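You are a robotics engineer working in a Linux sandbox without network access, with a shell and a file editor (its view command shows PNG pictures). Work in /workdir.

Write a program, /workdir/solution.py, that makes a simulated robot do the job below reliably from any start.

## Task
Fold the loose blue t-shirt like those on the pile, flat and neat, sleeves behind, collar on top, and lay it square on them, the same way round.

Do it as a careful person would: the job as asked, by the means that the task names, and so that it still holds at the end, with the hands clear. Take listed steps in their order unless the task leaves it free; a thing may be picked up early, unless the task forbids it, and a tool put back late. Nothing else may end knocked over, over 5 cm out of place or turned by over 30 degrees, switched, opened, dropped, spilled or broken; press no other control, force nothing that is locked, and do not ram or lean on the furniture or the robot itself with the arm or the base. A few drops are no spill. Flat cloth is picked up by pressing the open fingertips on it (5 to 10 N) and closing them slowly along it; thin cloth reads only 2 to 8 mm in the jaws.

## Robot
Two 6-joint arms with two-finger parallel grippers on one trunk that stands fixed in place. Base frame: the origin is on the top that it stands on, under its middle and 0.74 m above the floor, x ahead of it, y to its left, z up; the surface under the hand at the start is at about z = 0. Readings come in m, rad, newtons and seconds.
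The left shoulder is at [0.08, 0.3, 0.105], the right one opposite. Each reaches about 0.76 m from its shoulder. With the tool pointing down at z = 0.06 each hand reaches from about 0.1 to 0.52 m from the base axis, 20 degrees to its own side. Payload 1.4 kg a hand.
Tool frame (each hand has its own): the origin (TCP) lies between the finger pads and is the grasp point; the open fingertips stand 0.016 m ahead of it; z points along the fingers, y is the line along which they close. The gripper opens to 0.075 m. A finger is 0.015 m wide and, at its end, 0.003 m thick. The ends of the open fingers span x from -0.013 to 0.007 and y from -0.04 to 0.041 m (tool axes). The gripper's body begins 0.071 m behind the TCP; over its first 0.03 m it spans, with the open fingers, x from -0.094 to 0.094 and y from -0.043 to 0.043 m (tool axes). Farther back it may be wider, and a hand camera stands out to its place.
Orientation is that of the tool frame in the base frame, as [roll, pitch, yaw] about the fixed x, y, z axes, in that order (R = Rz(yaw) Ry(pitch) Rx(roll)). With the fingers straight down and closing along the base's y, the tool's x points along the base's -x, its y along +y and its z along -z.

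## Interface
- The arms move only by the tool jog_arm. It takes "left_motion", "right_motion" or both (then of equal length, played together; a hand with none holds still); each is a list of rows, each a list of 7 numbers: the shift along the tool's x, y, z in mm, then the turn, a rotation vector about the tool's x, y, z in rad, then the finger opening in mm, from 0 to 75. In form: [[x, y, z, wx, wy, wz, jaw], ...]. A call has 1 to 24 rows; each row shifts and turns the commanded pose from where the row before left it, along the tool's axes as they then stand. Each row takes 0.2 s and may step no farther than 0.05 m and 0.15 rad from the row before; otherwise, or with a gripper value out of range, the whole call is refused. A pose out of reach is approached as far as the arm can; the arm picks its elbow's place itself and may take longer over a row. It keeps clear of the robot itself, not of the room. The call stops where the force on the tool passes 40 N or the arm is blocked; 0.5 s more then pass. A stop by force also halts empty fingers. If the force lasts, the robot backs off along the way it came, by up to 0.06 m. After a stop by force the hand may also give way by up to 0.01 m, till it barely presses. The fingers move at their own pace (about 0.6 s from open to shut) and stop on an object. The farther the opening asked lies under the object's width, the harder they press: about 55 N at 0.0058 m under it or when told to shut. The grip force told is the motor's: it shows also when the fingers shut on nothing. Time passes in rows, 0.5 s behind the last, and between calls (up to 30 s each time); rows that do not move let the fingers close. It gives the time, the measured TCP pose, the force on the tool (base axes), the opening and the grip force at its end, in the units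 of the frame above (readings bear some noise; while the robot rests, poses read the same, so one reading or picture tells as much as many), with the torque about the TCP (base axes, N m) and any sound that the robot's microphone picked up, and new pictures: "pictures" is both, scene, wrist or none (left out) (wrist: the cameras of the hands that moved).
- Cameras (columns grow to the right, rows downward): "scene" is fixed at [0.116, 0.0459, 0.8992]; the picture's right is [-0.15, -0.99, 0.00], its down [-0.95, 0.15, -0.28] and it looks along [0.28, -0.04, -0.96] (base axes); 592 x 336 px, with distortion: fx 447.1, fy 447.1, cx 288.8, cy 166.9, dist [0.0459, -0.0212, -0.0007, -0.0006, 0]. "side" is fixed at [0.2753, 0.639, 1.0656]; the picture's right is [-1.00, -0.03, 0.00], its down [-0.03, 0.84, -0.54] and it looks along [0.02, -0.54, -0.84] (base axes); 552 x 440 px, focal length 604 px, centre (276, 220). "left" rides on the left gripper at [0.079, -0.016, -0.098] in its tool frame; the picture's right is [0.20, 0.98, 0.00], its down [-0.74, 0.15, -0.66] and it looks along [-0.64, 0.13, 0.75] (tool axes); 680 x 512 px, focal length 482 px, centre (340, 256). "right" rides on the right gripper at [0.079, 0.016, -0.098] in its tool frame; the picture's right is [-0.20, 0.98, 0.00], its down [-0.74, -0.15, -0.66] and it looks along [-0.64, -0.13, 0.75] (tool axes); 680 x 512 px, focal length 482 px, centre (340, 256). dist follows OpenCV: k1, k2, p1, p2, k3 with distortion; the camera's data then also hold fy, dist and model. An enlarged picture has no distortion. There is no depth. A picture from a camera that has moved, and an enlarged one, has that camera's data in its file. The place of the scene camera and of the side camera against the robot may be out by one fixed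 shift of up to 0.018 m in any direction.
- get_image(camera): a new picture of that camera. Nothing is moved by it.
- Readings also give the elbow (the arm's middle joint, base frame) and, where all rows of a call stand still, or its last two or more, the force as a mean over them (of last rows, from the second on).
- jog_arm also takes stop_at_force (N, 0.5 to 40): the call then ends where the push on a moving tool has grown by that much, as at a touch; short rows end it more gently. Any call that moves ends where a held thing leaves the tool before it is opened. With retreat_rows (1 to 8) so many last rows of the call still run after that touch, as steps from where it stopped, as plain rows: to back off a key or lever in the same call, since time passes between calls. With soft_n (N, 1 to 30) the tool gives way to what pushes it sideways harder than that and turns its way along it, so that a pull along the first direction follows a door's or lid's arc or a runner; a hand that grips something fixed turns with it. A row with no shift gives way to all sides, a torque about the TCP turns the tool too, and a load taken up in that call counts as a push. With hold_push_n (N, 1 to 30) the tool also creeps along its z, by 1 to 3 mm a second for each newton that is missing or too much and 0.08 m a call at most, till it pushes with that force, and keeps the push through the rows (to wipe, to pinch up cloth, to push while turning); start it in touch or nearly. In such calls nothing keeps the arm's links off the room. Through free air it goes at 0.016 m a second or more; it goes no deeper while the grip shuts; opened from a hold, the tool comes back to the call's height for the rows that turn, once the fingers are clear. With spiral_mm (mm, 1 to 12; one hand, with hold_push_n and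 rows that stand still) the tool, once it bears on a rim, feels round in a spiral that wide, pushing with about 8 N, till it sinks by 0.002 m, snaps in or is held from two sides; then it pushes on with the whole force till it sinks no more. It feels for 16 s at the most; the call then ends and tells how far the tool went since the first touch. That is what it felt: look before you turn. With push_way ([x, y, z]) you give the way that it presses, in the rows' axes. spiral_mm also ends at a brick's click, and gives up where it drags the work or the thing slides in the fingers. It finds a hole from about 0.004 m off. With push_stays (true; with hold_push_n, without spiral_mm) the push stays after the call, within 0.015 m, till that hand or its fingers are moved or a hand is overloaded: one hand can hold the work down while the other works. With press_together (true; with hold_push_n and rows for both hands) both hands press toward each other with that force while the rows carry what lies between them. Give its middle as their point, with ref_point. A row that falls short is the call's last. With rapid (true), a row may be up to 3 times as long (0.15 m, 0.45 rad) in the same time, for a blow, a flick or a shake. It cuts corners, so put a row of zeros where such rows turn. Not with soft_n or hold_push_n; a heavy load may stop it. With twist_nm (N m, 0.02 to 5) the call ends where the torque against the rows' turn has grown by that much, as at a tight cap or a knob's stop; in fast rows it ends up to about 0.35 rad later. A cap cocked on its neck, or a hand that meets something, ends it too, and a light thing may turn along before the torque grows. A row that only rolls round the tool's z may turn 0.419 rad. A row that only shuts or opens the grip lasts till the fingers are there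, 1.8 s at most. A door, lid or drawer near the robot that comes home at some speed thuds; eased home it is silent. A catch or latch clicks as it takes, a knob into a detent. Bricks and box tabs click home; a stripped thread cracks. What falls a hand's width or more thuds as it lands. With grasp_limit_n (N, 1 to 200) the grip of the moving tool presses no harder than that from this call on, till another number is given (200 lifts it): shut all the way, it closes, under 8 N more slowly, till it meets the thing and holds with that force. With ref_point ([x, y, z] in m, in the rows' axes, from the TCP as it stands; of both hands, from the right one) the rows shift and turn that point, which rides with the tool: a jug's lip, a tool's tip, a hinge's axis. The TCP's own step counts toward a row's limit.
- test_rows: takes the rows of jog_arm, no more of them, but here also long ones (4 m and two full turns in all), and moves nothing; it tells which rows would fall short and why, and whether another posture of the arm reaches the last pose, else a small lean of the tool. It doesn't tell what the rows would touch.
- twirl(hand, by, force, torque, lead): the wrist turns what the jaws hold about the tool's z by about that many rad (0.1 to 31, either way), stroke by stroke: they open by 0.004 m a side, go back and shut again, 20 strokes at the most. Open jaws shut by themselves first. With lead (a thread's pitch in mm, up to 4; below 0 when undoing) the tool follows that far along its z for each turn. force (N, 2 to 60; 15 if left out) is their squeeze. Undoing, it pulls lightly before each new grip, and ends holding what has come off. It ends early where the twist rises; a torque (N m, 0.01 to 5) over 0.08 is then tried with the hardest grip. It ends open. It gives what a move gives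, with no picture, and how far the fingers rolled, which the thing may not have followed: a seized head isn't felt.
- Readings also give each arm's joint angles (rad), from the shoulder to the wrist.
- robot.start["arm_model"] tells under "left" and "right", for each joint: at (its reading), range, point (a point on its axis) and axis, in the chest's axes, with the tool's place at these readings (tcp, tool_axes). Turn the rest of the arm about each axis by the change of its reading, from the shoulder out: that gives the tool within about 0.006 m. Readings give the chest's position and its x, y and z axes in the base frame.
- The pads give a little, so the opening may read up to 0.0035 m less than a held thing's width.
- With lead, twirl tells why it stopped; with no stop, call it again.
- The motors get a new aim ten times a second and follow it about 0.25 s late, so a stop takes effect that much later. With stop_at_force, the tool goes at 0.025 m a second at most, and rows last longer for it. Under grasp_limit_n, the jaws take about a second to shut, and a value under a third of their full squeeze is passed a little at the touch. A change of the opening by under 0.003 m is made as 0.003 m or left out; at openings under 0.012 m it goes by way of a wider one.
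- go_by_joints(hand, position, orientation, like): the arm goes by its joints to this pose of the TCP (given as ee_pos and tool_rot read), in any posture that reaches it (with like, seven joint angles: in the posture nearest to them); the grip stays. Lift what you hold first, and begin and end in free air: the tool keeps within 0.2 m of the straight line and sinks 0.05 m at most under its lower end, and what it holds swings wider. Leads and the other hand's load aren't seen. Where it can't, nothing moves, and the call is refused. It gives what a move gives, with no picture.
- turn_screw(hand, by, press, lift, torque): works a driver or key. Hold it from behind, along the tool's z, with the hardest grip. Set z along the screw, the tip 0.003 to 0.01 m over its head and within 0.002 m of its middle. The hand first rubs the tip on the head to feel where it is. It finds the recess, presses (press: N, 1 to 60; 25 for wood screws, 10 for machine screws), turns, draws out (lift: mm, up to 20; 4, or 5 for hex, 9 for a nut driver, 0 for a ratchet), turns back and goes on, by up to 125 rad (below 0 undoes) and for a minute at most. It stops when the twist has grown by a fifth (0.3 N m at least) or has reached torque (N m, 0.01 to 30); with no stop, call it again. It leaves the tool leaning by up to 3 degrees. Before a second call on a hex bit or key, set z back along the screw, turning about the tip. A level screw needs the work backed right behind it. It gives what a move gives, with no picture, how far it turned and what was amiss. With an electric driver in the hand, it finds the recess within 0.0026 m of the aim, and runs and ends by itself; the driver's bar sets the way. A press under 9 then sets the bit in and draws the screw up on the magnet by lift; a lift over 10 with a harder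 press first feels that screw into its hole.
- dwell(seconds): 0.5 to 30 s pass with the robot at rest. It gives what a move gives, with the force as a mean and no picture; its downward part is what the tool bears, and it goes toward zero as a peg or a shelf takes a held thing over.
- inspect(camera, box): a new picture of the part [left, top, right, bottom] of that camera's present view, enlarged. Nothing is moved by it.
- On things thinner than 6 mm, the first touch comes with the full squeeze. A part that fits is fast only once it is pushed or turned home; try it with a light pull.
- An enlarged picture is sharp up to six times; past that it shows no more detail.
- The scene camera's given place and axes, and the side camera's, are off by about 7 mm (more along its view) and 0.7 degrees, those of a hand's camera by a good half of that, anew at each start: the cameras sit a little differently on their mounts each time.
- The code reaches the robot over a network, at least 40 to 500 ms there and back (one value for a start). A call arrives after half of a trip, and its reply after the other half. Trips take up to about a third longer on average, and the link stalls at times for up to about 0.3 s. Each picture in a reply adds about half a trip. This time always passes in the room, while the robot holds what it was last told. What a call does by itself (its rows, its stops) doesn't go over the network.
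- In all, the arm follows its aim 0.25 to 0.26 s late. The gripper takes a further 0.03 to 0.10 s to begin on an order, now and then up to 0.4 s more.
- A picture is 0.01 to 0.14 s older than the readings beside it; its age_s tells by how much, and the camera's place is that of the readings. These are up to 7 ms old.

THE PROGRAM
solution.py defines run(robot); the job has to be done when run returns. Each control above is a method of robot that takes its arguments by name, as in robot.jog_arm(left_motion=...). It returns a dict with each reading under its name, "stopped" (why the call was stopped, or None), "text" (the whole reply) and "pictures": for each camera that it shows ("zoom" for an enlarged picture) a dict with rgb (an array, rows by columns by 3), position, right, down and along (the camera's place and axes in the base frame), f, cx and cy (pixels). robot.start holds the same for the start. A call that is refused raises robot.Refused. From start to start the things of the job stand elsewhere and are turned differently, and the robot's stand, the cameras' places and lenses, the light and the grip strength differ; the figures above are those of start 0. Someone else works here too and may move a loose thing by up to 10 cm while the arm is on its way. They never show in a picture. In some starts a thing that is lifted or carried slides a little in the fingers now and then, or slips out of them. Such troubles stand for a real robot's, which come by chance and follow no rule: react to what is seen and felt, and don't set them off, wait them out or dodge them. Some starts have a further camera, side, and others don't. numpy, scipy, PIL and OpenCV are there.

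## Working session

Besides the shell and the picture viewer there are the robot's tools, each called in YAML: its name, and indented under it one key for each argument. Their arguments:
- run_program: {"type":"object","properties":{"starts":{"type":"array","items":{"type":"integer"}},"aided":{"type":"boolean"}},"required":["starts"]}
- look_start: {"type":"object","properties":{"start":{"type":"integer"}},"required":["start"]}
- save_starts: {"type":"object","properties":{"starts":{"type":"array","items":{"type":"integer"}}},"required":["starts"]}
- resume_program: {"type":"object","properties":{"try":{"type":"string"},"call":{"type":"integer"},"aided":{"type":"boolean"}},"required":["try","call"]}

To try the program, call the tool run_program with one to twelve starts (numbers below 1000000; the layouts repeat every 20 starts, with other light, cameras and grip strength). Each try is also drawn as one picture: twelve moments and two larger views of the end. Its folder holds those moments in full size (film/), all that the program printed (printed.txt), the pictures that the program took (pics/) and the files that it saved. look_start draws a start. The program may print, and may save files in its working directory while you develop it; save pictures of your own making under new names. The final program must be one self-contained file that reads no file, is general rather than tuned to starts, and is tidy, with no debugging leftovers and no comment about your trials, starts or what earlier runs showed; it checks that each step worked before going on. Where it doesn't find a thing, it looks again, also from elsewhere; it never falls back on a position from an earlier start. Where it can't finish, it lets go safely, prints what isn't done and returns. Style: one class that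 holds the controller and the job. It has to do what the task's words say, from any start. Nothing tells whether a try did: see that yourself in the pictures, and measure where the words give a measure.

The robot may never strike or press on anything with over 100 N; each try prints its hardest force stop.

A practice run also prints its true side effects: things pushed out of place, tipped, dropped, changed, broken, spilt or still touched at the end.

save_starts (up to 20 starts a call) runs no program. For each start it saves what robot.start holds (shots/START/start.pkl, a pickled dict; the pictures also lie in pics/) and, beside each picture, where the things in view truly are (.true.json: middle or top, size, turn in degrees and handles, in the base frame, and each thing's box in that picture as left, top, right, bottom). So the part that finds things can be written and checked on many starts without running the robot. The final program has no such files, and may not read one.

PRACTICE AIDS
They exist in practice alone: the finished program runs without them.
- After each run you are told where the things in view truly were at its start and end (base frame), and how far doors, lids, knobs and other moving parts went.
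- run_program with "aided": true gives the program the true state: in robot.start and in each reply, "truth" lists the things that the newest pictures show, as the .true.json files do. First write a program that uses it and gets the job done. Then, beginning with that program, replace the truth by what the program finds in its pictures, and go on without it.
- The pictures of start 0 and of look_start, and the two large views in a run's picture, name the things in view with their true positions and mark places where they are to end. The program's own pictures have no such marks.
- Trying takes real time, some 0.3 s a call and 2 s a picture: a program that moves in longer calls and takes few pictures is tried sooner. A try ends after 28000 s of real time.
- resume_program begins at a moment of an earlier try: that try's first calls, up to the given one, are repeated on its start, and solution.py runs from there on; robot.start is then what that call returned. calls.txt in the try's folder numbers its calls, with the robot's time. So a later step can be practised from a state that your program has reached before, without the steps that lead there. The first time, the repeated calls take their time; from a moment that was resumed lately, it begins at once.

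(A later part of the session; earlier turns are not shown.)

```bash
cd /workdir; cat dev/p2.py
```

```text
    def overview(self, views, z):
        return np.clip(sum(self.evidence(view, z) for view in views), -1, 1)

    def look_down(self, spot):
        """Pictures from the left hand's camera straight above the spot, with the fingers shut and open."""
        top = heading(self.radial('left', spot) - 0.7)
        R = np.array([np.cross(top, UP), -top, -UP]).T @ self.mount[1].T
        p = np.array([spot[0], spot[1], 0.38]) - 0.03 * top - R @ self.mount[0]
        views = []
        for jaw in (0, 75):
            self.go({'left': (p, R, jaw)})
            views.append(self.snap('left'))
        return views

    def match_shirt(self, views, near):
        """The frame in which the shirt's present outline fits the pictures, the edges in that frame, and a score."""
        yaws = np.arange(-np.pi, np.pi, 0.1) if near is None else near[2] + np.linspace(-0.4, 0.4, 9)
        middle, score = best_match(self.overview(views, 0.003), *outline_pattern(self.cut - [0.25, 0]), yaws, step=3)
        rough, gap = shifted(middle, -0.25), outline_gap(self.cut)
        points = np.concatenate([on_plane(self.corrected(view), cloth_edge(view), 0.003)[0] for view in views])
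        close = points[np.abs(gap(into(rough, points))) < 0.03]
        frame = least_squares(lambda x: np.r_[gap(into(x, close)), 0.1 * (x - rough)], rough,
                              loss='cauchy', f_scale=0.005, x_scale=0.01).x
        if self.cut is STRIP:
            frame = centred(frame, into(frame, points), 0.09, 0.39)
        return frame, into(frame, points), score

    def find_shirt(self, near=None):
        """The shirt's frame and the cloth's edges in it. Where the scene camera fails, the hand's camera helps."""
        self.park(*HANDS)
        views, lookouts = [], list(LOOKOUTS)
        while True:
            scene = self.snap('scene')
            frame, edge, score = self.match_shirt([scene, *views], near)
            if score > 0.55:
                self.bare = (self.evidence(scene, 0.003) < -0.5) & grown(map_mask(out_of(frame, self.cut)), 35)
                return frame, edge
            if not lookouts:
                raise RuntimeError('no shirt lies spread out on the table')
            views += self.look_down(lookouts.pop())
            self.park('left')

    def undisturbed(self):
        """Whether the table round the shirt is as bare as when the shirt was last found. A spot objects only once."""
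        view = self.snap('scene')
        cloth = top_view(self.corrected(view), cloth_and_table(view['rgb'], 0.6)[0], 0.003) > 0.5
        covered = shrunk(cloth & self.bare & self.watched, 5)
        self.watched &= ~grown(covered, 15)
        return covered.sum() < 15

    def find_hem(self, near):
        """The frame of the strip's lower half, from the middle of its hem."""
        view = self.snap('scene')
        edge = into(near, on_plane(self.corrected(view), cloth_edge(view), 0.005)[0])
        hem = edge[(np.abs(edge[:, 0]) < 0.05) & (np.abs(edge[:, 1]) < 0.06), 0]
        u = np.median(hem) if len(hem) > 10 else 0.0
        return centred(shifted(near, u), edge - [u, 0], 0.03, 0.17)

    def see_folded(self, near, z, beside):
        """A folded shirt near this frame, other than the one beside it: its frame, outline and print; or None."""
        for _ in range(3):
            views = self.look_down(near)
            evidence = self.overview(views, z)
            if beside is not None:
                evidence[map_mask(out_of(beside, box(FOLDED + 0.03)))] = 0
            outline = silhouette(evidence, near)
            if outline is None:
                return None
            frame, size = rectangle(outline, near[2])
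            if agree(frame, near, 0.04, np.pi):
                break
            near = frame
        hull = cv2.convexHull(outline)[:, 0]
        inside = shrunk(map_mask(hull), 13)
        face = self.overview(views, z + 0.01) * inside
        score = 1.0
        if self.motif:
            yaws = frame[2] + np.add.outer(np.arange(4) * np.pi / 2, np.linspace(-0.15, 0.15, 7)).ravel()
            turned, score = best_match(face, *self.motif, yaws)
            frame, size = rectangle(outline, turned[2])
        if score < 0.35 or np.abs(size - FOLDED).max() > 0.08:
            return None
        return frame, into(frame, hull), pattern((face - face[inside].mean()) * inside, frame)

    def find_folded(self, near, z, beside, name):
        for spot in (near, *LOOKOUTS):
            found = self.see_folded(spot, z, beside)
            if found:
                return found
        raise RuntimeError(name + ' is not to be seen')

    def find_bundle(self, near, pile):
        """The frame of the shirt that has been folded. Its outline is kept, and its print to tell directions by."""
        frame, self.outline, self.motif = self.find_folded(near, 0.012, pile, 'the folded shirt')
        return frame

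    def find_pile(self, near, bundle):
        return self.find_folded(near, 0.03, bundle, 'the pile')[0]

    def see_laid(self, pile):
        """The frame of the shirt on the pile, from its print and sides, and how far cloth juts out over the pile."""
        for aside in (0, -0.04, 0.04):
            views = self.look_down(shifted(pile, 0, aside))
            laid, score = best_match(self.overview(views, 0.062), *self.motif, pile[2] + np.arange(-0.5, 0.5, 0.015))
            outline = silhouette(self.overview(views, 0.052), pile)
            if outline is not None and score > 0.35:
                (u, v), outline = into(pile, laid), into(pile, outline)
                v = (v + outline[:, 1].min() + outline[:, 1].max()) / 3
                skew = wrapped(laid[2] - pile[2]) - PRINT_SKEW
                return shifted(pile, u, v, skew), (np.abs(outline) - FOLDED / 2).max()
        raise RuntimeError('the folded shirt is not to be seen on the pile')

    # Handling

    def go(self, goals):
        """Swings the hands to (position, rotation, jaw)."""
        if not any(self.play({hand: self.swing(hand, *goal) for hand, goal in goals.items()}) for _ in range(3)):
            raise RuntimeError('an arm cannot get where it is needed')

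    def park(self, *hands):
        """Takes the hands out of the scene camera's view of the shirt."""
        rest = {'left': (np.array([0.22, 0.47, 0.15]), tool(0.8, 0.2, 0.8), 75),
                'right': (np.array([0.3, -0.3, 0.13]), tool(0.0, 0.1, 0.0), 75)}
        goals = {hand: rest[hand] for hand in hands if np.linalg.norm(self.planned(hand)[0] - rest[hand][0]) > 0.005}
        if goals:
            self.go(goals)

    def tip(self, hand):
        """The spot on the table under the fingertips."""
        p, R = self.measured(hand)
        return (p + TIP * R[:, 2]) * [1, 1, 0]

    def holds(self, hand, least=0.0006):
        return self.last[hand + '_gripper_width'] > least

    def hover(self, spots, height=0.05):
        """Brings the fingertips over their spots; spots: hand -> (spot, rotation, jaw)."""
        self.go({hand: (self.touching(spot, R, jaw) + height * UP, R, jaw) for hand, (spot, R, jaw) in spots.items()})

    def press(self, spots, push):
        """Sets the hovering fingertips down on their spots and presses with that force."""
        paths = {}
        for hand, (spot, R, jaw) in spots.items():
            p = self.touching(spot, R, jaw)
            paths[hand] = (self.line(hand, (p + 0.026 * UP, R, jaw, FREE), step=0.015) +
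                           [(p + z * UP, R, jaw, FREE) for z in np.linspace(0.02, 0, 6)] +
                           [(p, R, jaw, -share * push * UP) for share in (0.5, 1, 1)])
        return self.play(paths)

    def rise(self, hands, height=0.07):
        poses = {hand: self.planned(hand) for hand in hands}
        self.play({hand: [(p, R, self.jaw[hand], FREE)] + self.line(hand, (p + height * UP, R, self.jaw[hand], FREE))
                   for hand, (p, R) in poses.items()})

    def rub(self, spots, push, friction=0.6):
        """Poses that press the fingertips along a list of (spot, rotation, jaw), against the friction."""
        path = []
        for (before, _, _), (spot, R, jaw) in zip(spots, spots[1:]):
            way = (spot - before) / max(np.linalg.norm(spot - before), 0.004)
            path.append((self.touching(spot, R, jaw), R, jaw, push * (friction * way - UP)))
        return path

    def pinch(self, grips, push, height=0.045, check=None):
        """Pinches up edges of cloth; grips: hand -> (spot of the inner finger, way to the outer one, rotation, jaw).

        The inner finger stays on its spot while the outer one sweeps the edge toward it. What the friction has held
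        the hand back by is measured and made up for before the outer finger meets the edge. A check, if given, has
        to pass just before the hands go down. Gives the hands that have a firm hold.
        """
        lead = {hand: np.zeros(3) for hand in grips}

        def spot(hand, width):
            inner, outward = grips[hand][:2]
            return inner + outward * width / 2000 + lead[hand]

        def sweep(hand, widths):
            _, outward, R, _ = grips[hand]
            return [(self.touching(spot(hand, width), R, width), R, width, -push * (UP + 0.9 * outward * (width > 0)))
                    for width in widths]

        spots = {hand: (spot(hand, jaw), R, jaw) for hand, (_, _, R, jaw) in grips.items()}
        self.hover(spots, height)
        if not ((check is None or check()) and self.press(spots, push) and
                self.play({hand: sweep(hand, jaw - np.array([0, 6, 12, 12])) for hand, (_, _, jaw) in spots.items()})):
            return []
        for hand in grips:
            lead[hand] = np.clip((spot(hand, self.jaw[hand]) - self.tip(hand)) * [0.8, 0.8, 0], -0.012, 0.012)
        self.play({hand: sweep(hand, [*np.linspace(self.jaw[hand], 0, 8), 0, 0]) for hand in grips})
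        return [hand for hand in grips if self.holds(hand, 0.0013) and not self.holds(hand, 0.02)]

    def carry(self, paths):
        """Moves pinched cloth along the paths till their end or till it slips; gives the index of the pose reached."""
        first, route = next(iter(paths.items()))
        reached = 0
        for _ in range(3):
            if self.play({hand: path[reached:] for hand, path in paths.items()}):
                return len(route) - 1
            here = self.measured(first)[0]
            reached = int(np.argmin([np.linalg.norm(pose[0] - here) for pose in route]))
            if not all(map(self.holds, paths)):
                break
        return reached

    def let_go(self, ways, wipe=0.02, jaw=30, lift=0.07):
        """Opens the jaws and wipes the pinched edge out along the way given for each hand."""
        paths = {}
        for hand, way in ways.items():
            p, R = self.planned(hand)
            paths[hand] = [(p, R, max(width, self.jaw[hand]), FREE) for width in (14, jaw, jaw)] + self.line(
                hand, (p + wipe * way + 0.006 * UP, R, jaw, FREE), (p + (wipe + 0.005) * way + lift * UP, R, jaw, FREE),
                step=0.02, start=(p, R, jaw, FREE))
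        if not self.play(paths):
            self.rise(ways, lift)

    def shove(self, frames, push):
        """Slides and turns folded cloth through these frames under the left hand's open fingertips."""
        slack = np.clip(0.5 * (frames[-1][2] - frames[0][2]), -0.18, 0.18)
        frames = [frame + [0, 0, slack * t] for frame, t in zip(frames, np.linspace(0, 1, len(frames)))]
        yaw = np.mean([self.radial('left', frame) - frame[2] for frame in frames])
        lean = np.clip(3 * (max(self.reach('left', frame) for frame in frames) - 0.42), 0, 0.5)
        spots = [(place(frame, 0, 0, 0.006), tool(frame[2] + yaw, lean, frame[2] + yaw), 75) for frame in frames]
        self.hover({'left': spots[0]})
        if self.press({'left': spots[0]}, push):
            self.play({'left': self.rub(spots + spots[-1:], push)})
        self.rise(['left'])

    # Laying the shirt out

    def work_place(self, shirt, edge):
        """The frame nearest to the best one in which the shirt lies clear of the other cloth that is in view."""
        others = out_of(shirt, edge[outline_gap(SHIRT)(edge) > 0.035])
        gap = outline_gap(self.cut)
        frames = np.linspace(WORK, WORK + ASIDE, 14)
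        return next((frame for frame in frames if np.sum(gap(into(frame, others)) < 0.05) < 10), frames[-1])

    def slide_shirt(self, start, goal):
        """Slides the shirt over the table under both hands, each placed so that it draws more cloth than it pushes."""
        holds, spots = {}, {}
        for hand, side in SIDE.items():
            v = side * min(0.135, (side * self.cut[:, 1]).max() - 0.04)
            shift = place(goal, 0.23, v) - place(start, 0.23, v)
            ahead = shift @ heading(start[2]) / max(np.linalg.norm(shift), 0.001)
            holds[hand] = (max(0.22 + 0.12 * ahead, 0.0 if self.cut is SHIRT else 0.2), v)
            spot = place(start, *holds[hand], 0.002)
            spots[hand] = (spot, tool(start[2], 0.3 * (spot[0] > 0.45), start[2]), 40)

        def slid(hand, t):
            (u, v), (_, R, jaw) = holds[hand], spots[hand]
            frame, taut = start + (goal - start) * t, 0.002 * SIDE[hand] * min(1, 3 * t)
            return place(frame, u, v + taut, 0.002), turn((frame[2] - start[2]) * UP) @ R, jaw

        way = max(np.linalg.norm(place(goal, *hold) - place(start, *hold)) for hold in holds.values())
        steps = np.linspace(0, 1, int(way / 0.015) + 3)
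        self.hover(spots)
        if self.undisturbed() and self.press(spots, 4):
            self.play({hand: self.rub([slid(hand, t) for t in steps], 4) for hand in HANDS})
        self.rise(HANDS)

    def put_right(self, slack, shirt=None):
        """Slides the shirt to where both hands reach all of it, and gives its frame.

        The flat shirt is first brought in line and then drawn toward the robot, which pulls out any pleat.
        """
        for slides in range(6):
            shirt, edge = self.find_shirt(shirt)
            if abs(shirt[2]) > 1.2:
                raise RuntimeError('the shirt does not lie with its hem toward the robot')
            goal = self.work_place(shirt, edge)
            if agree(shirt, goal, slack + 0.003 * slides, 3 * slack + 0.015 * slides):
                return shirt
            if self.cut is SHIRT and max(abs(into(goal, shirt)[1]) / 0.025, abs(shirt[2] - goal[2]) / 0.09) > 1:
                goal = shifted(goal, 0.04)
            self.slide_shirt(shirt, goal)
        raise RuntimeError('the shirt cannot be slid before the robot')

    def calibrate(self, shirt):
        """Finds the errors of arms and cameras from the flat shirt's outline; says whether the pictures agree."""
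        views = [self.snap('scene')]
        for hand, side in SIDE.items():
            for u, v, yaw, lean, toward in ((0.12, 0.12, -0.9, 0.1, -0.9), (0.38, 0.18, -2.1, 0.2, -0.8),
                                            (0.33, 0.2, -1.57, 0.2, -1.2)):
< truncated lines 283-329 >
...f.cut
        cuff = SHIRT[3] + 0.75 * (SHIRT[4] - SHIRT[3])
        flap = sleeve = (cuff, 0.55, 0.037)
        for _ in range(5):
            self.lay_flap(hand, shirt, *flap)
            self.cut = folded
            shirt, edge = self.find_shirt(shirt)
            edge = edge[outline_gap(flat)(edge) < 0.015] * [1, side]
            outside = edge[edge[:, 1] > FOLD_LINE + 0.04]
            if len(outside) < 15:
                return shirt
            if np.linalg.norm(outside - cuff, axis=1).min() < 0.015:
                self.cut = flat
                shirt, flap = self.find_shirt(shirt)[0], sleeve
            else:
                flap = (np.median(outside[outside[:, 1] > outside[:, 1].max() - 0.01], axis=0), 0.0, 0.0)
        raise RuntimeError(f'the {hand} sleeve does not stay folded in')

    def fold_sides(self, shirt):
        """Folds the shirt to a strip and gives its frame."""
        shirt = self.fold_side('left', shirt, ONE_SLEEVE)
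        return self.fold_side('right', self.put_right(0.028, shirt), STRIP)

    @staticmethod
    def shoulder_tool(hand, strip, forward, splay):
        """A hand that leans in from its side, so that both have room at the narrow strip, and forward."""
        inward = strip[2] - SIDE[hand] * np.pi / 2
        return turn(-forward * heading(strip[2] + np.pi / 2)) @ tool(inward + SIDE[hand] * splay, 0.48, inward)

    def take_shoulders(self, strip, edge):
        """Pinches up the far corners of the strip; says whether both hands hold."""
        corners, ways = {}, {}
        for (hand, side), flank in zip(SIDE.items(), flanks(edge, 0.395)):
            v = flank - side * 0.006
            top = edge[(np.abs(edge[:, 0] - 0.43) < 0.025) & (np.abs(edge[:, 1] - v + side * 0.004) < 0.005), 0]
            corners[hand] = place(strip, min(np.median(top), 0.438) if len(top) else 0.43, v, -0.001)
            ways[hand] = heading(strip[2] + side * SPLAY)
        empty = list(HANDS)
        for depth, push, check in ((0.044, 3, self.undisturbed), (0.05, 4, None)):
            held = self.pinch({hand: (corners[hand] - depth * ways[hand], ways[hand],
                                      self.shoulder_tool(hand, strip, 0.01, SPLAY), 1000 * depth + 20)
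                               for hand in empty}, push, check=check)
            empty = [hand for hand in empty if hand not in held]
            if not empty:
                return True
            self.let_go({hand: ways[hand] for hand in empty}, wipe=0.005, lift=0.04)
            if len(empty) == 2:
                return False
        self.let_go({hand: heading(strip[2]) for hand in HANDS if hand not in empty}, wipe=0.01, lift=0.05)
        return False

    def lay_over(self, strip, middle):
        """Draws the held strip away from the robot and lays its shoulders on the hem. Gives the frame of the result.

        If a shoulder slips early, the strip is laid back, and it gives None.
        """
        pull, ahead = 0.11, heading(strip[2])
        start = {hand: self.tip(hand) for hand in HANDS}

        def pulled(hand, t):
            tip = start[hand] + pull * t * ahead + 0.025 * min(1, 4 * t) * UP
            return holding(tip, self.shoulder_tool(hand, strip, 0.45 * t, SPLAY))

        def arched(hand, angle):
            t = (1 - np.cos(angle)) / 2
            far = start[hand] + pull * ahead + 0.025 * UP
            near = place(lower, 0.42 - into(lower, far)[0], into(strip, far)[1] - middle + 0.005, 0.038)
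            forward = 0.45 - 0.4 * t + 0.2 * np.sin(angle)
            R = self.shoulder_tool(hand, strip + (lower - strip) * t, forward, SPLAY * (1 - t))
            return holding(far + (near - far) * t + 0.11 * np.sin(angle) * UP, R)

        self.carry({hand: [pulled(hand, t) for t in np.linspace(0, 1, 10)] for hand in HANDS})
        if all(map(self.holds, HANDS)):
            lower = self.find_hem(shifted(strip, pull))
            paths = {hand: [arched(hand, angle) for angle in np.linspace(0, np.pi, 21)] for hand in HANDS}
            reached = self.carry(paths)
            if reached > 15:
                self.let_go({hand: -heading(lower[2]) for hand in HANDS}, wipe=0.015, lift=0.06)
                return shifted(lower, 0.095, 0, np.pi)
            self.play({hand: path[reached::-1] for hand, path in paths.items()})
        self.let_go({hand: ahead for hand in HANDS}, wipe=0.005, lift=0.05)
        return None

    def fold_half(self, strip):
        """Folds the strip in two, collar on top, and gives the frame of the result."""
        home = strip
        for _ in range(6):
            strip, edge = self.find_shirt(strip)
            if not agree(strip, home, 0.04, 0.15):
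                self.shove([shifted(frame, 0.07) for frame in np.linspace(strip, home, 12)], 3.5)
            elif self.take_shoulders(strip, edge):
                bundle = self.lay_over(strip, flanks(edge, 0.395).mean())
                if bundle is not None:
                    self.park('right')
                    return self.find_bundle(bundle, None)
        raise RuntimeError('the shoulders cannot be laid on the hem')

    # Stacking

    @staticmethod
    def route(start, goal):
        """Frames from start to goal that swing out round the pile."""
        middle = np.array([goal[0], 0.7 * start[1] + 0.3 * goal[1], (start[2] + goal[2]) / 2])
        steps = int(max(np.linalg.norm((goal - start)[:2]) / 0.015, abs(goal[2] - start[2]) / 0.1)) + 3
        return [(1 - t) ** 2 * start + 2 * t * (1 - t) * middle + t ** 2 * goal for t in np.linspace(0, 1, steps)]

    @staticmethod
    def waiting_place(pile):
        """The frame beside the pile from which the folded shirt, drawn by its left side, trails onto the pile."""
        options = []
        for swivel in np.arange(-0.6, 1.2, 0.03):
            frame = last = swivelled(shifted(pile, *TRAIL), PIVOT, -swivel)
            while apart(out_of(frame, box(FOLDED)), out_of(pile, box(FOLDED))) < 0.04:
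                frame = shifted(frame, *(-0.05 * GRIP))
            swept = np.r_[out_of(frame, box(FOLDED)), out_of(last, box(FOLDED))].astype(np.float32)
            cramped = max(0, swept[:, 0].max() - 0.64) + max(0, -apart(cv2.convexHull(swept)[:, 0], LEFT_FOOT))
            options.append((abs(swivel) + 30 * cramped, frame))
        return min(options, key=lambda option: option[0])[1]

    def drag(self, bundle, pile, attempt):
        """Pinches all layers of the folded shirt at its left side and draws it onto the pile; says if it got there."""
        forward = GRIP / np.linalg.norm(GRIP)
        bearing = np.arctan2(forward[1], forward[0])
        outward = heading(bundle[2] + bearing)
        rim = CELL + 0.001 * sum(encloses(self.outline, r * forward) for r in np.arange(0.001, 0.15, 0.001))
        depth = min(0.041 + 0.0045 * attempt, 0.05)
        held = (rim - depth) * forward
        R = tool(bundle[2] + bearing - np.pi / 2, 0.18, bundle[2] + bearing + np.pi)
        if not (self.pinch({'left': (place(bundle, *held, -0.001), outward, R, 1000 * depth + 25)}, 3, 0.07) and
                self.holds('left', 0.0047 - 0.001 * attempt)):
            self.let_go({'left': outward}, wipe=0.012, jaw=40)
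            return False
        goal = shifted(pile, *TRAIL)
        swivel = wrapped(goal[2] - bundle[2])
        frames = [swivelled(goal, PIVOT, -angle) for angle in swivel * np.linspace(1, 0, int(abs(swivel) / 0.08) + 2)]
        frames = [*np.linspace(bundle, np.r_[frames[0][:2], bundle[2]], 18, endpoint=False), *frames]
        spots = np.array([place(frame, *held) for frame in frames])
        way = np.r_[0, np.cumsum(np.linalg.norm(np.diff(spots, axis=0), axis=1))]
        lifts = np.interp(way, [0, 0.03, 0.07, way[-1] - 0.08, way[-1]], [0, 0.06, 0.13, 0.13, PILE_TOP + 0.02])
        path = []
        for frame, spot, z in zip(frames, spots, lifts):
            tilt = turn([-0.1, 0, 0]) @ turn([0, 0.2 * min(1, z / 0.06), 0])
            path.append(holding(spot + z * UP, turn((frame[2] + bearing - np.pi / 2) * UP) @ tilt @ DOWN))
        self.carry({'left': path[:1] + self.line('left', *path[1:], step=0.02, start=path[0])})
        short = np.linalg.norm(self.tip('left') - spots[-1])
        self.let_go({'left': heading(pile[2] + bearing)}, wipe=0.012, jaw=40, lift=0.09)
        return short < 0.11

    def bring_to_pile(self, bundle):
        """Turns the folded shirt the pile's way round, shoves it beside it and draws it on; gives the pile's frame."""
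        pile, fresh, drags = self.find_pile(LOOKOUTS[0], bundle), True, 0
        for moves in range(12):
            goal = self.waiting_place(pile)
            # Clockwise, the fingertip next to the collar draws the cloth away from it and leaves it smooth.
            angle = wrapped(goal[2] - bundle[2] + 1) - 1
            goal[2] = bundle[2] + max(angle, -3.2)
            if abs(angle) > 0.9:
                goal[:2] = place(WORK, 0.24, 0.0)[:2]
            if not agree(bundle, goal, 0.014 + 0.002 * moves, 0.06 + 0.01 * moves):
                self.shove(self.route(bundle, goal), np.clip(2.5 + moves, 3.5, 7))
                bundle, fresh = self.find_bundle(goal, pile), False
            elif not fresh:
                pile, fresh = self.find_pile(pile, bundle), True
            elif self.drag(bundle, pile, drags):
                return pile
            else:
                bundle, drags = self.find_bundle(bundle, pile), drags + 1
        raise RuntimeError('the folded shirt does not follow the hand')

    def best_tug(self, laid, size, goal):
        """The point of the rim, its outward way, the pull on it and the turn that best bring the corners to their goal.

        Cloth only follows a pull that leads outward. Gives None if no pull within reach would help.
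        """
        corners = box(size)
        wanted = (into(laid, out_of(goal, corners)) - corners).ravel()
        rims = [((u, side * size[1] / 2), (0, side)) for side in (1, -1) for u in (-0.07, -0.035, 0, 0.035, 0.06)]
        rims += [((-size[0] / 2, v), (-1, 0)) for v in np.linspace(-0.06, 0.06, 5)]
        rims += [((size[0] / 2 - 0.018, v), (1, 0)) for v in (-0.075, 0.075)]
        options = []
        for rim, outward in np.array(rims):
            held = rim - 0.03 * outward
            spin = held[::-1] * [-1, 1] / (held @ held + 0.0056)
            motion = np.concatenate([np.eye(2) + np.outer((corner - held)[::-1] * [-1, 1], spin) for corner in corners])
            ways = np.array([outward + 0.8 * outward[::-1], outward - 0.8 * outward[::-1]]).T
            fit = lsq_linear(motion @ ways, wanted, bounds=(0, 0.05))
            pull = ways @ fit.x
            if self.reach('left', out_of(laid, held)) > 0.185 and fit.cost < 0.3 * wanted @ wanted:
                options.append((fit.cost + 0.3 * (pull @ outward[::-1]) ** 2, (rim, outward, pull, spin @ pull)))
        return min(options, key=lambda option: option[0])[1] if options else None

    def tug(self, laid, rim, outward, pull, spin):
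        """Pinches the rim of the shirt on the pile and draws it toward its goal."""
        bearing = laid[2] + np.arctan2(outward[1], outward[0])
        spot = place(laid, *(rim - 0.034 * outward), PILE_TOP - 0.001)
        R = tool(self.handy_yaw('left', spot, bearing + np.pi / 2), 0.14, bearing + np.pi)
        if self.pinch({'left': (spot, heading(bearing), R, 48)}, 2.5):
            start, R = self.tip('left') + PILE_TOP * UP, self.planned('left')[1]
            way = place(laid, *(pull + 0.012 * outward)) - place(laid, 0, 0)
            arc = ((0, 0), (0.1, 0.012), (0.3, 0.022), (0.55, 0.025), (0.8, 0.024), (1, 0.02), (1, 0.02))
            self.carry({'left': [holding(start + t * way + z * UP, turn(t * spin * UP) @ R) for t, z in arc]})
        self.let_go({'left': heading(bearing)}, wipe=0.012, jaw=40, lift=0.07)

    def pat_flat(self, frame):
        """Presses the shirt on the pile flat with the fingertips, row by row from its fold to its collar."""
        limits = FOLDED / 2 - 0.02
        points = [(-limits[0], v) for v in np.linspace(-1, 1, 5) * limits[1]]
        points += [(u, v) for u in np.linspace(-0.052, 0.068, 4) for v in (limits[1], 0, -limits[1])]
        for point in np.array(points):
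            # The hand stands sideways, which keeps its camera off the arm.
            yaw = self.radial('left', out_of(frame, point)) + 1.4
            room = limits - 0.02 * np.abs(heading(yaw + np.pi / 2 - frame[2])[:2])
            spot = place(frame, *np.clip(point, -room, room), PILE_TOP + 0.008)
            if self.reach('left', spot) > 0.13:
                spots = {'left': (spot, tool(yaw), 40)}
                self.hover(spots)
                self.press(spots, 5)
                self.rise(['left'], 0.05)

    def square_up(self, pile):
        """Tugs the shirt on the pile till its corners lie over those of the pile, pats it flat and looks it over."""
        goal, size = shifted(pile, 0.004), np.ptp(self.outline, axis=0) + CELL
        laid, _ = self.see_laid(pile)
        for tugs in range(4):
            tug = self.best_tug(laid, size, goal)
            if misfit(laid, goal, size) < 0.013 + 0.002 * tugs or tug is None:
                break
            self.tug(laid, *tug)
            laid, _ = self.see_laid(pile)
        if misfit(laid, goal, size) < 2 * NEAT:
            self.pat_flat((laid + goal) / 2)
        laid, jut = self.see_laid(pile)
        if max(misfit(laid, goal, size), jut) > NEAT:
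            raise RuntimeError('the edges of the shirt do not lie over those of the pile')
        if np.abs(size - FOLDED).max() > NEAT:
            raise RuntimeError('the folded shirt has not the size of those on the pile')

    # The job

    def withdraw(self):
        """Lets go of whatever is held and takes the hands clear."""
        for hand in HANDS:
            self.anchor(hand)
            if self.planned(hand)[0][2] < 0.12 or self.jaw[hand] < 14:
                self.let_go({hand: np.zeros(3)}, lift=0.09)
        self.go({'left': (np.array([0.1, 0.56, 0.27]), tool(1.5, 0.4, 1.5), 75),
                 'right': (np.array([0.3, -0.3, 0.18]), tool(0.0), 75)})

    def run(self):
        """Takes the steps in turn; each is handed the frame that the one before it gave."""
        todo = [('laying the shirt out', self.lay_out), ('folding its sleeves in', self.fold_sides),
                ('folding it in two', self.fold_half), ('laying it on the pile', self.bring_to_pile),
                ('making it lie square and flat', self.square_up)]
        frame = None
        try:
            while todo:
                frame = todo[0][1](frame)
                todo.pop(0)
        except (RuntimeError, ValueError, self.robot.Refused) as reason:
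            print(f"Not done: {', '.join(name for name, _ in todo)} ({reason}).")
        try:
            self.withdraw()
        except (RuntimeError, self.robot.Refused) as reason:
            print(f'Not done: taking the hands clear ({reason}).')


def run(robot):
    ShirtFolder(robot).run()
```

```bash
cd /workdir; sed -n 275,335p dev/p2.py; cat dev/lab2.py; cat dev/e27.py; cat dev/e29.py; cat dev/mk.sh
```

```text
        raise RuntimeError('the shirt cannot be slid before the robot')

    def calibrate(self, shirt):
        """Finds the errors of arms and cameras from the flat shirt's outline; says whether the pictures agree."""
        views = [self.snap('scene')]
        for hand, side in SIDE.items():
            for u, v, yaw, lean, toward in ((0.12, 0.12, -0.9, 0.1, -0.9), (0.38, 0.18, -2.1, 0.2, -0.8),
                                            (0.33, 0.2, -1.57, 0.2, -1.2)):
                self.go({hand: (place(shirt, u, side * v, 0.125), tool(side * yaw, lean, side * toward), 75)})
                views.append(self.snap(hand))
            self.park(hand)
        before = dict(self.errors)
        if self.undisturbed() and np.mean(self.fit_cameras(views, shirt)) > 0.75:
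            return True
        self.errors = before
        return False

    def lay_out(self, shirt):
        """Brings the flat shirt before the robot and calibrates on it; gives its frame."""
        for hand in HANDS:
            self.anchor(hand)
        if not any(self.calibrate(self.put_right(0.022, shirt)) for _ in range(3)):
            raise RuntimeError('the cameras do not agree on the shirt')
        return self.put_right(0.018)

    # Folding

    def lay_flap(self, hand, shirt, rim, splay, skew):
        """Takes the cloth at this point of its rim and lays it over the fold line; skew draws it toward the collar."""
        side = SIDE[hand]
        ahead, across = heading(shirt[2]), side * heading(shirt[2] + np.pi / 2)
        outward = heading(shirt[2] + side * (np.pi / 2 + splay))

        def rotation(t):
            yaw = shirt[2] + side * splay * (1 - t)
            return tool(yaw, 0.18 * (1 - t), yaw - side * np.pi / 2)

        spot = place(shirt, rim[0], side * rim[1], -0.001) - 0.025 * outward
        if not self.pinch({hand: (spot, outward, rotation(0), 46)}, 2.5, check=self.undisturbed):
            self.let_go({hand: outward}, wipe=0.005)
            return
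        start = self.tip(hand)
        mirrored = 2 * FOLD_LINE + BEND - rim[1] + (spot - start) @ outward
        end = place(shirt, rim[0] + skew, side * mirrored, 0.018 if side > 0 else 0.024)
        path = []
        for angle in np.linspace(0, np.pi, 17):
            t = (1 - np.cos(angle)) / 2
            tip = start + (end - start) * t + (0.045 * UP - 0.03 * ahead) * np.sin(angle)
            path.append(holding(tip, rotation(t)))
        self.carry({hand: path})
        self.let_go({hand: -across})

    def fold_side(self, hand, shirt, folded):
        """Lays a sleeve, with its side of the body, over the back, until nothing is left outside the fold line."""
        side, flat = SIDE[hand], self.cut
        cuff = SHIRT[3] + 0.75 * (SHIRT[4] - SHIRT[3])
        flap = sleeve = (cuff, 0.55, 0.037)
        for _ in range(5):
            self.lay_flap(hand, shirt, *flap)
            self.cut = folded
            shirt, edge = self.find_shirt(shirt)


import builtins, time, os, sys, json, pickle
_log=open('log.txt','w')
def print(*a,**k):
    builtins.print(*a,**k,file=_log); _log.flush()
np.set_printoptions(precision=3,suppress=True,linewidth=200)
LAY={0.364:0,0.369:1,0.317:2,0.305:3,0.329:4,0.44:5,0.337:6,0.378:7,0.414:8,0.356:9,0.496:10,0.413:11,0.361:12,0.428:13,0.372:14,0.386:15,0.366:16,0.463:17,0.309:18,0.37:19}
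class Lab(ShirtFolder):
    wrist=()
    oblique=False
    def __init__(s,robot):
        super().__init__(robot); s.t0=time.time(); s.n=0; s.truth=robot.start.get('truth')
        jog=robot.jog_arm
        class Rb:
            def __getattr__(_,k): return getattr(robot,k)
            def jog_arm(_,**k):
                r=jog(**k)
                if r['stopped'] or 'out of reach' in r['text']: print('STOP',r['stopped'],[(np.round(r[h+'_joint angles'],2),r[h+'_contact_force']) for h in HANDS if h+'_motion' in k],r['text'][-200:] if not r['stopped'] else '')
                return r
        s.robot=Rb()
    def side_view(s,pile,name):
        c=np.array([pile[0],pile[1],0.06])
        s.go({'left':(np.array([0.1,0.56,0.27]),tool(1.5,0.4,1.5),75)})
        a=np.arctan2(c[1]+0.25,c[0]-0.2); s.go({'right':(c*[1,1,0]-0.33*heading(a)+0.13*UP,tool(a,0.62,a),75)})
        v=s.robot.get_image(camera='right')['pictures']['right']; uv=project(v,c[None])[0]
        r=s.robot.inspect(camera='right',box=[int(max(0,uv[0]-230)),int(max(0,uv[1]-110)),int(min(680,uv[0]+230)),int(min(512,uv[1]+110))]); cv2.imwrite('ob_%s.png'%name,r['pictures']['zoom']['rgb'][::-1,::-1,::-1])
        s.park('right')
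    def match_shirt(s,*a):
        r=super().match_shirt(*a); print('shirt',r[0],round(r[2],2)); return r
    def undisturbed(s):
        r=super().undisturbed()
        if not r: print('strayed')
        return r
    def fit_cameras(s,*a):
        r=super().fit_cameras(*a); print('cal',np.array(r)); return r
    def see_folded(s,*a):
        r=super().see_folded(*a); print('folded',*((r[0],np.ptp(r[1],axis=0)+CELL) if r else ['none'])); return r
    def see_laid(s,pile):
        laid,jut=super().see_laid(pile); size=np.ptp(s.outline,axis=0)+CELL
        print('onpile',into(pile,laid),round(laid[2]-pile[2],2)); print('off',round(misfit(laid,shifted(pile,0.004),size),3),round(jut,3))
        if s.truth: s.tell('laid')
        return laid,jut
    def tug(s,*a): print('tug',*a[1:]); super().tug(*a)
    def fold_half(s,*a):
        s.zoom('sides'); r=super().fold_half(*a); s.zoom('half',P=(0.3,0,0),half=0.24); return r
    def drag(s,*a):
        s.zoom('staged',P=(0.42,0.22,0),half=0.24); return super().drag(*a)
    def pat_flat(s,frame):
        if s.oblique: s.side_view(frame,'0')
        super().pat_flat(frame)
        if s.oblique: s.side_view(frame,'1')
    def chain(s):
        f=sys._getframe(2); o=[]
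        while f and f.f_code.co_name not in('run','trial') and len(o)<3:
            if f.f_code.co_name!='<genexpr>': o.append(f.f_code.co_name)
            f=f.f_back
        return '.'.join(o[::-1])
    def play(s,paths,**kw):
        tag=s.chain()
        if any(tag.endswith(w) for w in s.wrist): kw['pictures']='wrist'
        ok=super().play(paths,**kw); r=s.last
        o='%s rt%.0f t%.1f %s'%(tag,time.time()-s.t0,r['time'],r['stopped'] or '')
        for h in paths:
            p,R=s.measured(h); c,C=paths[h][-1][:2]
            o+='\n    %s p%s err%s rot%s F%s w%.1f'%(h[0],np.round(p*1000).astype(int),np.round((p-c)*1000).astype(int),np.round(np.degrees(turn_vector(R@C.T))).astype(int),np.round(r[h+'_contact_force']).astype(int),r[h+'_gripper_width']*1000)
        ex=[l for l in r['text'].split('\n') if not l.startswith(('left_','right_','chest','time:','left joints','right joints','stopped','pictures','stops so'))]
        print(o,*(['\n    >>',ex] if ex else []))
        for c,p in r.get('pictures',{}).items(): s.save(tag.split('.')[-1]+'_'+c,dict(p,name=c,q=s.joints(c)))
        return ok
    def save(s,name,p):
        f='%02d_%s'%(s.n,name); s.n+=1; p=s.corrected(p)
        cv2.imwrite(f+'.png',p['rgb'][...,::-1])
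        json.dump({k:(v.tolist() if isinstance(v,np.ndarray) else v) for k,v in p.items() if k!='rgb'},open(f+'.json','w'))
    def snap(s,name):
        v=super().snap(name); s.save(s.chain().split('.')[-1]+'_'+name,v)
        return v
    def zoom(s,name,P=(0.33,0,0),half=0.3):
        c=s.robot.start['pictures']['scene']
        uv=project(c,np.array([P]))[0]; w=c['f']*half/np.linalg.norm(np.array(P)-c['position']); H,W=c['rgb'].shape[:2]
        box=[int(max(0,uv[0]-w)),int(max(0,uv[1]-w*.8)),int(min(W,uv[0]+w)),int(min(H,uv[1]+w*.8))]
        r=s.robot.inspect(camera='scene',box=box); s.save(name,dict(r['pictures']['zoom'],name='scene'))
        if r.get('truth'): s.truth=r['truth']; print(name,s.shirt())
    def tell(s,name):
        r=s.robot.get_image(camera='scene' if name=='dragging' else 'left')
        if name=='dragging': s.save(name,dict(r['pictures']['scene'],name='scene')); print('hand',s.tip('left'))
        if r.get('truth'):
            s.truth=r['truth']; t=s.truth; t=t['things'] if isinstance(t,dict) else t
            print(name,s.shirt()); print('piles',[(x['centre'],x['yaw']) for x in t if 'yaw' in x])
    def checkpoint(s,name,**k):
        pickle.dump(dict(errors=s.errors,motif=s.motif,time=s.last['time'],**k),open(name+'.pkl','wb'))
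    def shirt(s):
        t=s.truth; t=t['things'] if isinstance(t,dict) else t
        return ([x for x in t if x['name']=='blue t-shirt']+[None])[0]
    def true_frame(s):
        t=s.shirt(); oc=np.array(t['own_corners']); o=(oc[0]+oc[1])/2; a=np.array(t['neck'])-o
        return np.array([o[0],o[1],np.arctan2(a[1],a[0])])

def run(robot):
    try: trial(robot)
    except Exception:
        import traceback; print(traceback.format_exc()); builtins.print('EXC')
def start(robot,k):
    if 'arm_model' not in robot.start: robot.start['arm_model']=pickle.load(open('/workdir/shots/%d/start.pkl'%k,'rb'))['arm_model']
    b=Lab(robot)
    for h in HANDS: b.anchor(h)
    return b,np.load('/workdir/dev/piles.npy')[k]
def views(b,pile,name):
    c=np.array([pile[0],pile[1],0.06])
    b.go({'left':(np.array([0.12,0.55,0.26]),tool(1.4,0.3,1.4),75)})
    v=b.robot.get_image(camera='right')['pictures']['right']; uv=project(v,c[None])[0]
    r=b.robot.inspect(camera='right',box=[int(max(0,uv[0]-230)),int(max(0,uv[1]-110)),int(min(680,uv[0]+230)),int(min(512,uv[1]+110))]); cv2.imwrite('ob_%s.png'%name,r['pictures']['zoom']['rgb'][::-1,::-1,::-1])
    b.truth=r['truth']; print(name,b.shirt())
def trial(robot):
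    b,pile=start(robot,8)
    c=np.array([pile[0],pile[1],0.0]); a=np.arctan2(c[1]+0.25,c[0]-0.2); b.go({'right':(c-0.33*heading(a)+0.13*UP,tool(a,0.62,a),75)})
    views(b,pile,'0')
    def pat(u,v,yaw,push=8,jaw=75):
        s=(place(pile,u,v,PILE_TOP+0.008),tool(pile[2]+yaw),jaw); b.hover({'left':s},0.055); b.press({'left':s},push); b.rise(['left'],0.055)
    for v in (0.045,0.015,-0.015,-0.045): pat(-0.092,v,0,5)
    for v in (0.075,-0.075):
        for u in (-0.04,-0.005,0.03,0.055): pat(u,v,1.57*np.sign(v),5)
    views(b,pile,'1')
    for u in (0.05,0.08,-0.04,0): pat(u,0,0,5,50)
    views(b,pile,'2')
    b.look_down(pile)
def trial(robot):
    Lab(robot).run()
cd /workdir; (cat dev/p1.py dev/p2.py dev/lab2.py; cat dev/$1.py) > solution.py
```

```bash
cd /workdir; ls runs | tail -30; ls runs/037_start286 runs/037_start286/film | head -80; sed -n 70,100p runs/037_start286/calls.txt
```

```text
035_start273
035_start274
035_start275
035_start276
035_start278
035_start285
035_start287
035_start289
036_start1000
036_start1001
036_start1002
036_start1003
036_start1004
036_start1005
036_start1006
036_start1007
036_start1008
036_start1009
037_start280
037_start281
037_start283
037_start284
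037_start286
037_start290
037_start293
037_start299
037_start305
037_start307
037_start309
037_start317
runs/037_start286:
00_find_shirt_scene.json
00_find_shirt_scene.png
01_undisturbed_scene.json
01_undisturbed_scene.png
02_find_shirt_scene.json
02_find_shirt_scene.png
03_undisturbed_scene.json
03_undisturbed_scene.png
04_find_shirt_scene.json
04_find_shirt_scene.png
05_calibrate_scene.json
05_calibrate_scene.png
06_calibrate_left.json
06_calibrate_left.png
07_calibrate_left.json
07_calibrate_left.png
08_calibrate_left.json
08_calibrate_left.png
09_calibrate_right.json
09_calibrate_right.png
10_calibrate_right.json
10_calibrate_right.png
11_calibrate_right.json
11_calibrate_right.png
12_undisturbed_scene.json
12_undisturbed_scene.png
13_find_shirt_scene.json
13_find_shirt_scene.png
14_undisturbed_scene.json
14_undisturbed_scene.png
15_find_shirt_scene.json
15_find_shirt_scene.png
16_undisturbed_scene.json
16_undisturbed_scene.png
17_find_shirt_scene.json
17_find_shirt_scene.png
18_find_shirt_scene.json
18_find_shirt_scene.png
19_undisturbed_scene.json
19_undisturbed_scene.png
20_find_shirt_scene.json
20_find_shirt_scene.png
21_undisturbed_scene.json
21_undisturbed_scene.png
22_find_shirt_scene.json
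22_find_shirt_scene.png
23_sides.json
23_sides.png
24_find_shirt_scene.json
24_find_shirt_scene.png
25_undisturbed_scene.json
25_undisturbed_scene.png
26_find_hem_scene.json
26_find_hem_scene.png
27_look_down_left.json
27_look_down_left.png
28_look_down_left.json
28_look_down_left.png
29_half.json
29_half.png
30_look_down_left.json
30_look_down_left.png
31_look_down_left.json
31_look_down_left.png
32_look_down_left.json
32_look_down_left.png
33_look_down_left.json
33_look_down_left.png
34_look_down_left.json
34_look_down_left.png
35_look_down_left.json
35_look_down_left.png
36_look_down_left.json
36_look_down_left.png
37_look_down_left.json
37_look_down_left.png
38_look_down_left.json
38_look_down_left.png
39_look_down_left.json
70 132.8 s inspect
71 133.1 s get_image
72 138.0 s jog_arm
73 138.2 s get_image
74 141.3 s jog_arm
75 142.8 s jog_arm
76 145.5 s jog_arm
77 148.4 s jog_arm
78 148.5 s get_image
79 153.6 s jog_arm
80 160.7 s jog_arm
81 164.2 s jog_arm
82 169.8 s jog_arm
83 170.8 s jog_arm
84 171.0 s get_image
85 172.4 s jog_arm
86 172.6 s get_image
87 173.0 s inspect
88 176.9 s jog_arm
89 177.0 s get_image
90 178.6 s jog_arm
91 178.8 s get_image
92 180.1 s jog_arm
93 180.3 s get_image
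94 181.7 s jog_arm
95 181.8 s get_image
96 188.1 s jog_arm
97 191.0 s jog_arm
98 196.7 s jog_arm
99 199.5 s jog_arm
100 201.0 s jog_arm
```

```bash
cd /workdir; python3 -c "
import cv2,numpy as np
a=[cv2.imread('runs/037_start286/%s.png'%n) for n in ('27_look_down_left','28_look_down_left','29_half')]
a=[cv2.resize(x,(int(x.shape[1]*480/x.shape[0]),480)) for x in a]
cv2.imwrite('/tmp/a.png',np.hstack(a))"; grep -n -A3 "lay_over\|folded\|^half" runs/037_start286/log.txt | head -60
```

```text
134:fold_half.lay_over.carry rt444 t148.4 
135-    l p[581  -2  51] err[ 2 -3 13] rot[-1 -2  0] F[-1 -1  2] w3.4
136-    r p[ 560 -151   39] err[-4  0  1] rot[0 1 0] F[-2  1  1] w2.5
137:fold_half.lay_over.carry rt489 t153.6 
138-    l p[224  60  53] err[0 2 1] rot[0 0 1] F[ 0 -1  2] w3.4
139-    r p[203 -95  51] err[-1 -2 -1] rot[-1  0  0] F[0 1 2] w2.5
140:fold_half.lay_over.let_go rt534 t160.7 
141-    l p[208  58 114] err[ 3 -2  1] rot[ 0 -1  0] F[ 1  1 -3] w30.4
142-    r p[186 -89 115] err[1 2 3] rot[ 1 -1 -1] F[ 1 -1 -3] w29.6
143-fold_half.park.go rt542 t164.2 
--
145:see_folded.look_down.go rt547 t170.8 
146-    l p[283  -6 254] err[-2 -1  1] rot[ 0 -1 -1] F[-6  2 -4] w0.0
147:see_folded.look_down.go rt549 t172.4 
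148-    l p[284  -6 255] err[-1 -1  2] rot[0 0 0] F[-5  2 -4] w75.0
149:folded [ 0.275 -0.024  3.032] [0.203 0.195]
150:half {'name': 'blue t-shirt', 'centre': [0.274, -0.028, 0.018], 'corners': [[0.376, 0.043, 0.02], [0.202, 0.073, 0.047], [0.171, -0.097, 0.006], [0.361, -0.122, 0.011]], 'top_z': 0.076, 'own_corners': [[0.184, -0.086, 0.005], [0.21, 0.048, 0.012], [0.231, -0.062, 0.015], [0.281, -0.081, 0.015]], 'lies_open': 0.23, 'neck': [0.232, -0.015, 0.054]}
151:see_folded.look_down.go rt553 t176.9 
152-    l p[243 468 253] err[-1 -3 -1] rot[0 0 0] F[2 2 3] w0.0
153:see_folded.look_down.go rt555 t178.6 
154-    l p[242 466 253] err[-2 -4  0] rot[0 0 0] F[2 1 2] w75.0
155:see_folded.look_down.go rt556 t180.1 
156-    l p[276 422 252] err[-2 -4 -1] rot[ 0  0 -1] F[-1 -2 -4] w0.0
157:see_folded.look_down.go rt558 t181.7 
158-    l p[277 422 252] err[-1 -4 -1] rot[ 0  0 -1] F[-1 -3 -4] w75.0
159:folded [ 0.303  0.418 -0.25 ] [0.224 0.19 ]
160-shove.hover.go rt566 t188.1 
161-    l p[271 -27  74] err[-4 -3  2] rot[-1  0 -1] F[-6  5 -3] w75.0
162-bring_to_pile.shove.press rt592 t191.0 
--
168:see_folded.look_down.go rt745 t210.9 
169-    l p[319  48 252] err[ 1  1 -1] rot[0 0 0] F[ 4 -2  4] w0.0
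170:see_folded.look_down.go rt748 t212.4 
171-    l p[320  47 252] err[ 2  1 -1] rot[0 1 1] F[ 6 -1  3] w75.0
172:folded [ 0.324  0.02  -0.125] [0.226 0.195]
173-shove.hover.go rt759 t219.4 
174-    l p[322  20  77] err[-2  0  5] rot[0 0 1] F[-6  7 -3] w75.0
175-bring_to_pile.shove.press rt783 t222.2 
--
181:see_folded.look_down.go rt843 t232.6 
182-    l p[343 192 253] err[-1  0 -1] rot[ 1 -1  0] F[2 0 3] w0.0
183:see_folded.look_down.go rt846 t234.1 
184-    l p[344 191 254] err[-1  0  0] rot[0 0 1] F[2 0 3] w74.8
185:folded [ 0.353  0.161 -0.199] [0.227 0.196]
186:see_folded.look_down.go rt850 t237.8 
187-    l p[274 425 253] err[-3  1  0] rot[0 0 0] F[2 2 2] w0.0
188:see_folded.look_down.go rt852 t239.3 
189-    l p[274 424 254] err[-4  0  1] rot[ 1  0 -1] F[2 2 2] w74.5
190:folded [ 0.303  0.418 -0.244] [0.226 0.19 ]
191-staged {'name': 'blue t-shirt', 'centre': [0.34, 0.167, 0.014], 'corners': [[0.457, 0.221, 0.036], [0.256, 0.266, 0.01], [0.228, 0.104, 0.018], [0.423, 0.06, 0.024]], 'top_z': 0.04, 'own_corners': [[0.432, 0.221, 0.005], [0.395, 0.085, 0.007], [0.389, 0.196, 0.005], [0.339, 0.221, 0.012]], 'lies_open': 0.26, 'neck': [0.447, 0.138, 0.002]}
192-pinch.hover.go rt859 t246.4 
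193-    l p[338 254  93] err[ 3 -1  2] rot[ 0 -1  1] F[-5  0 -2] w65.5
```

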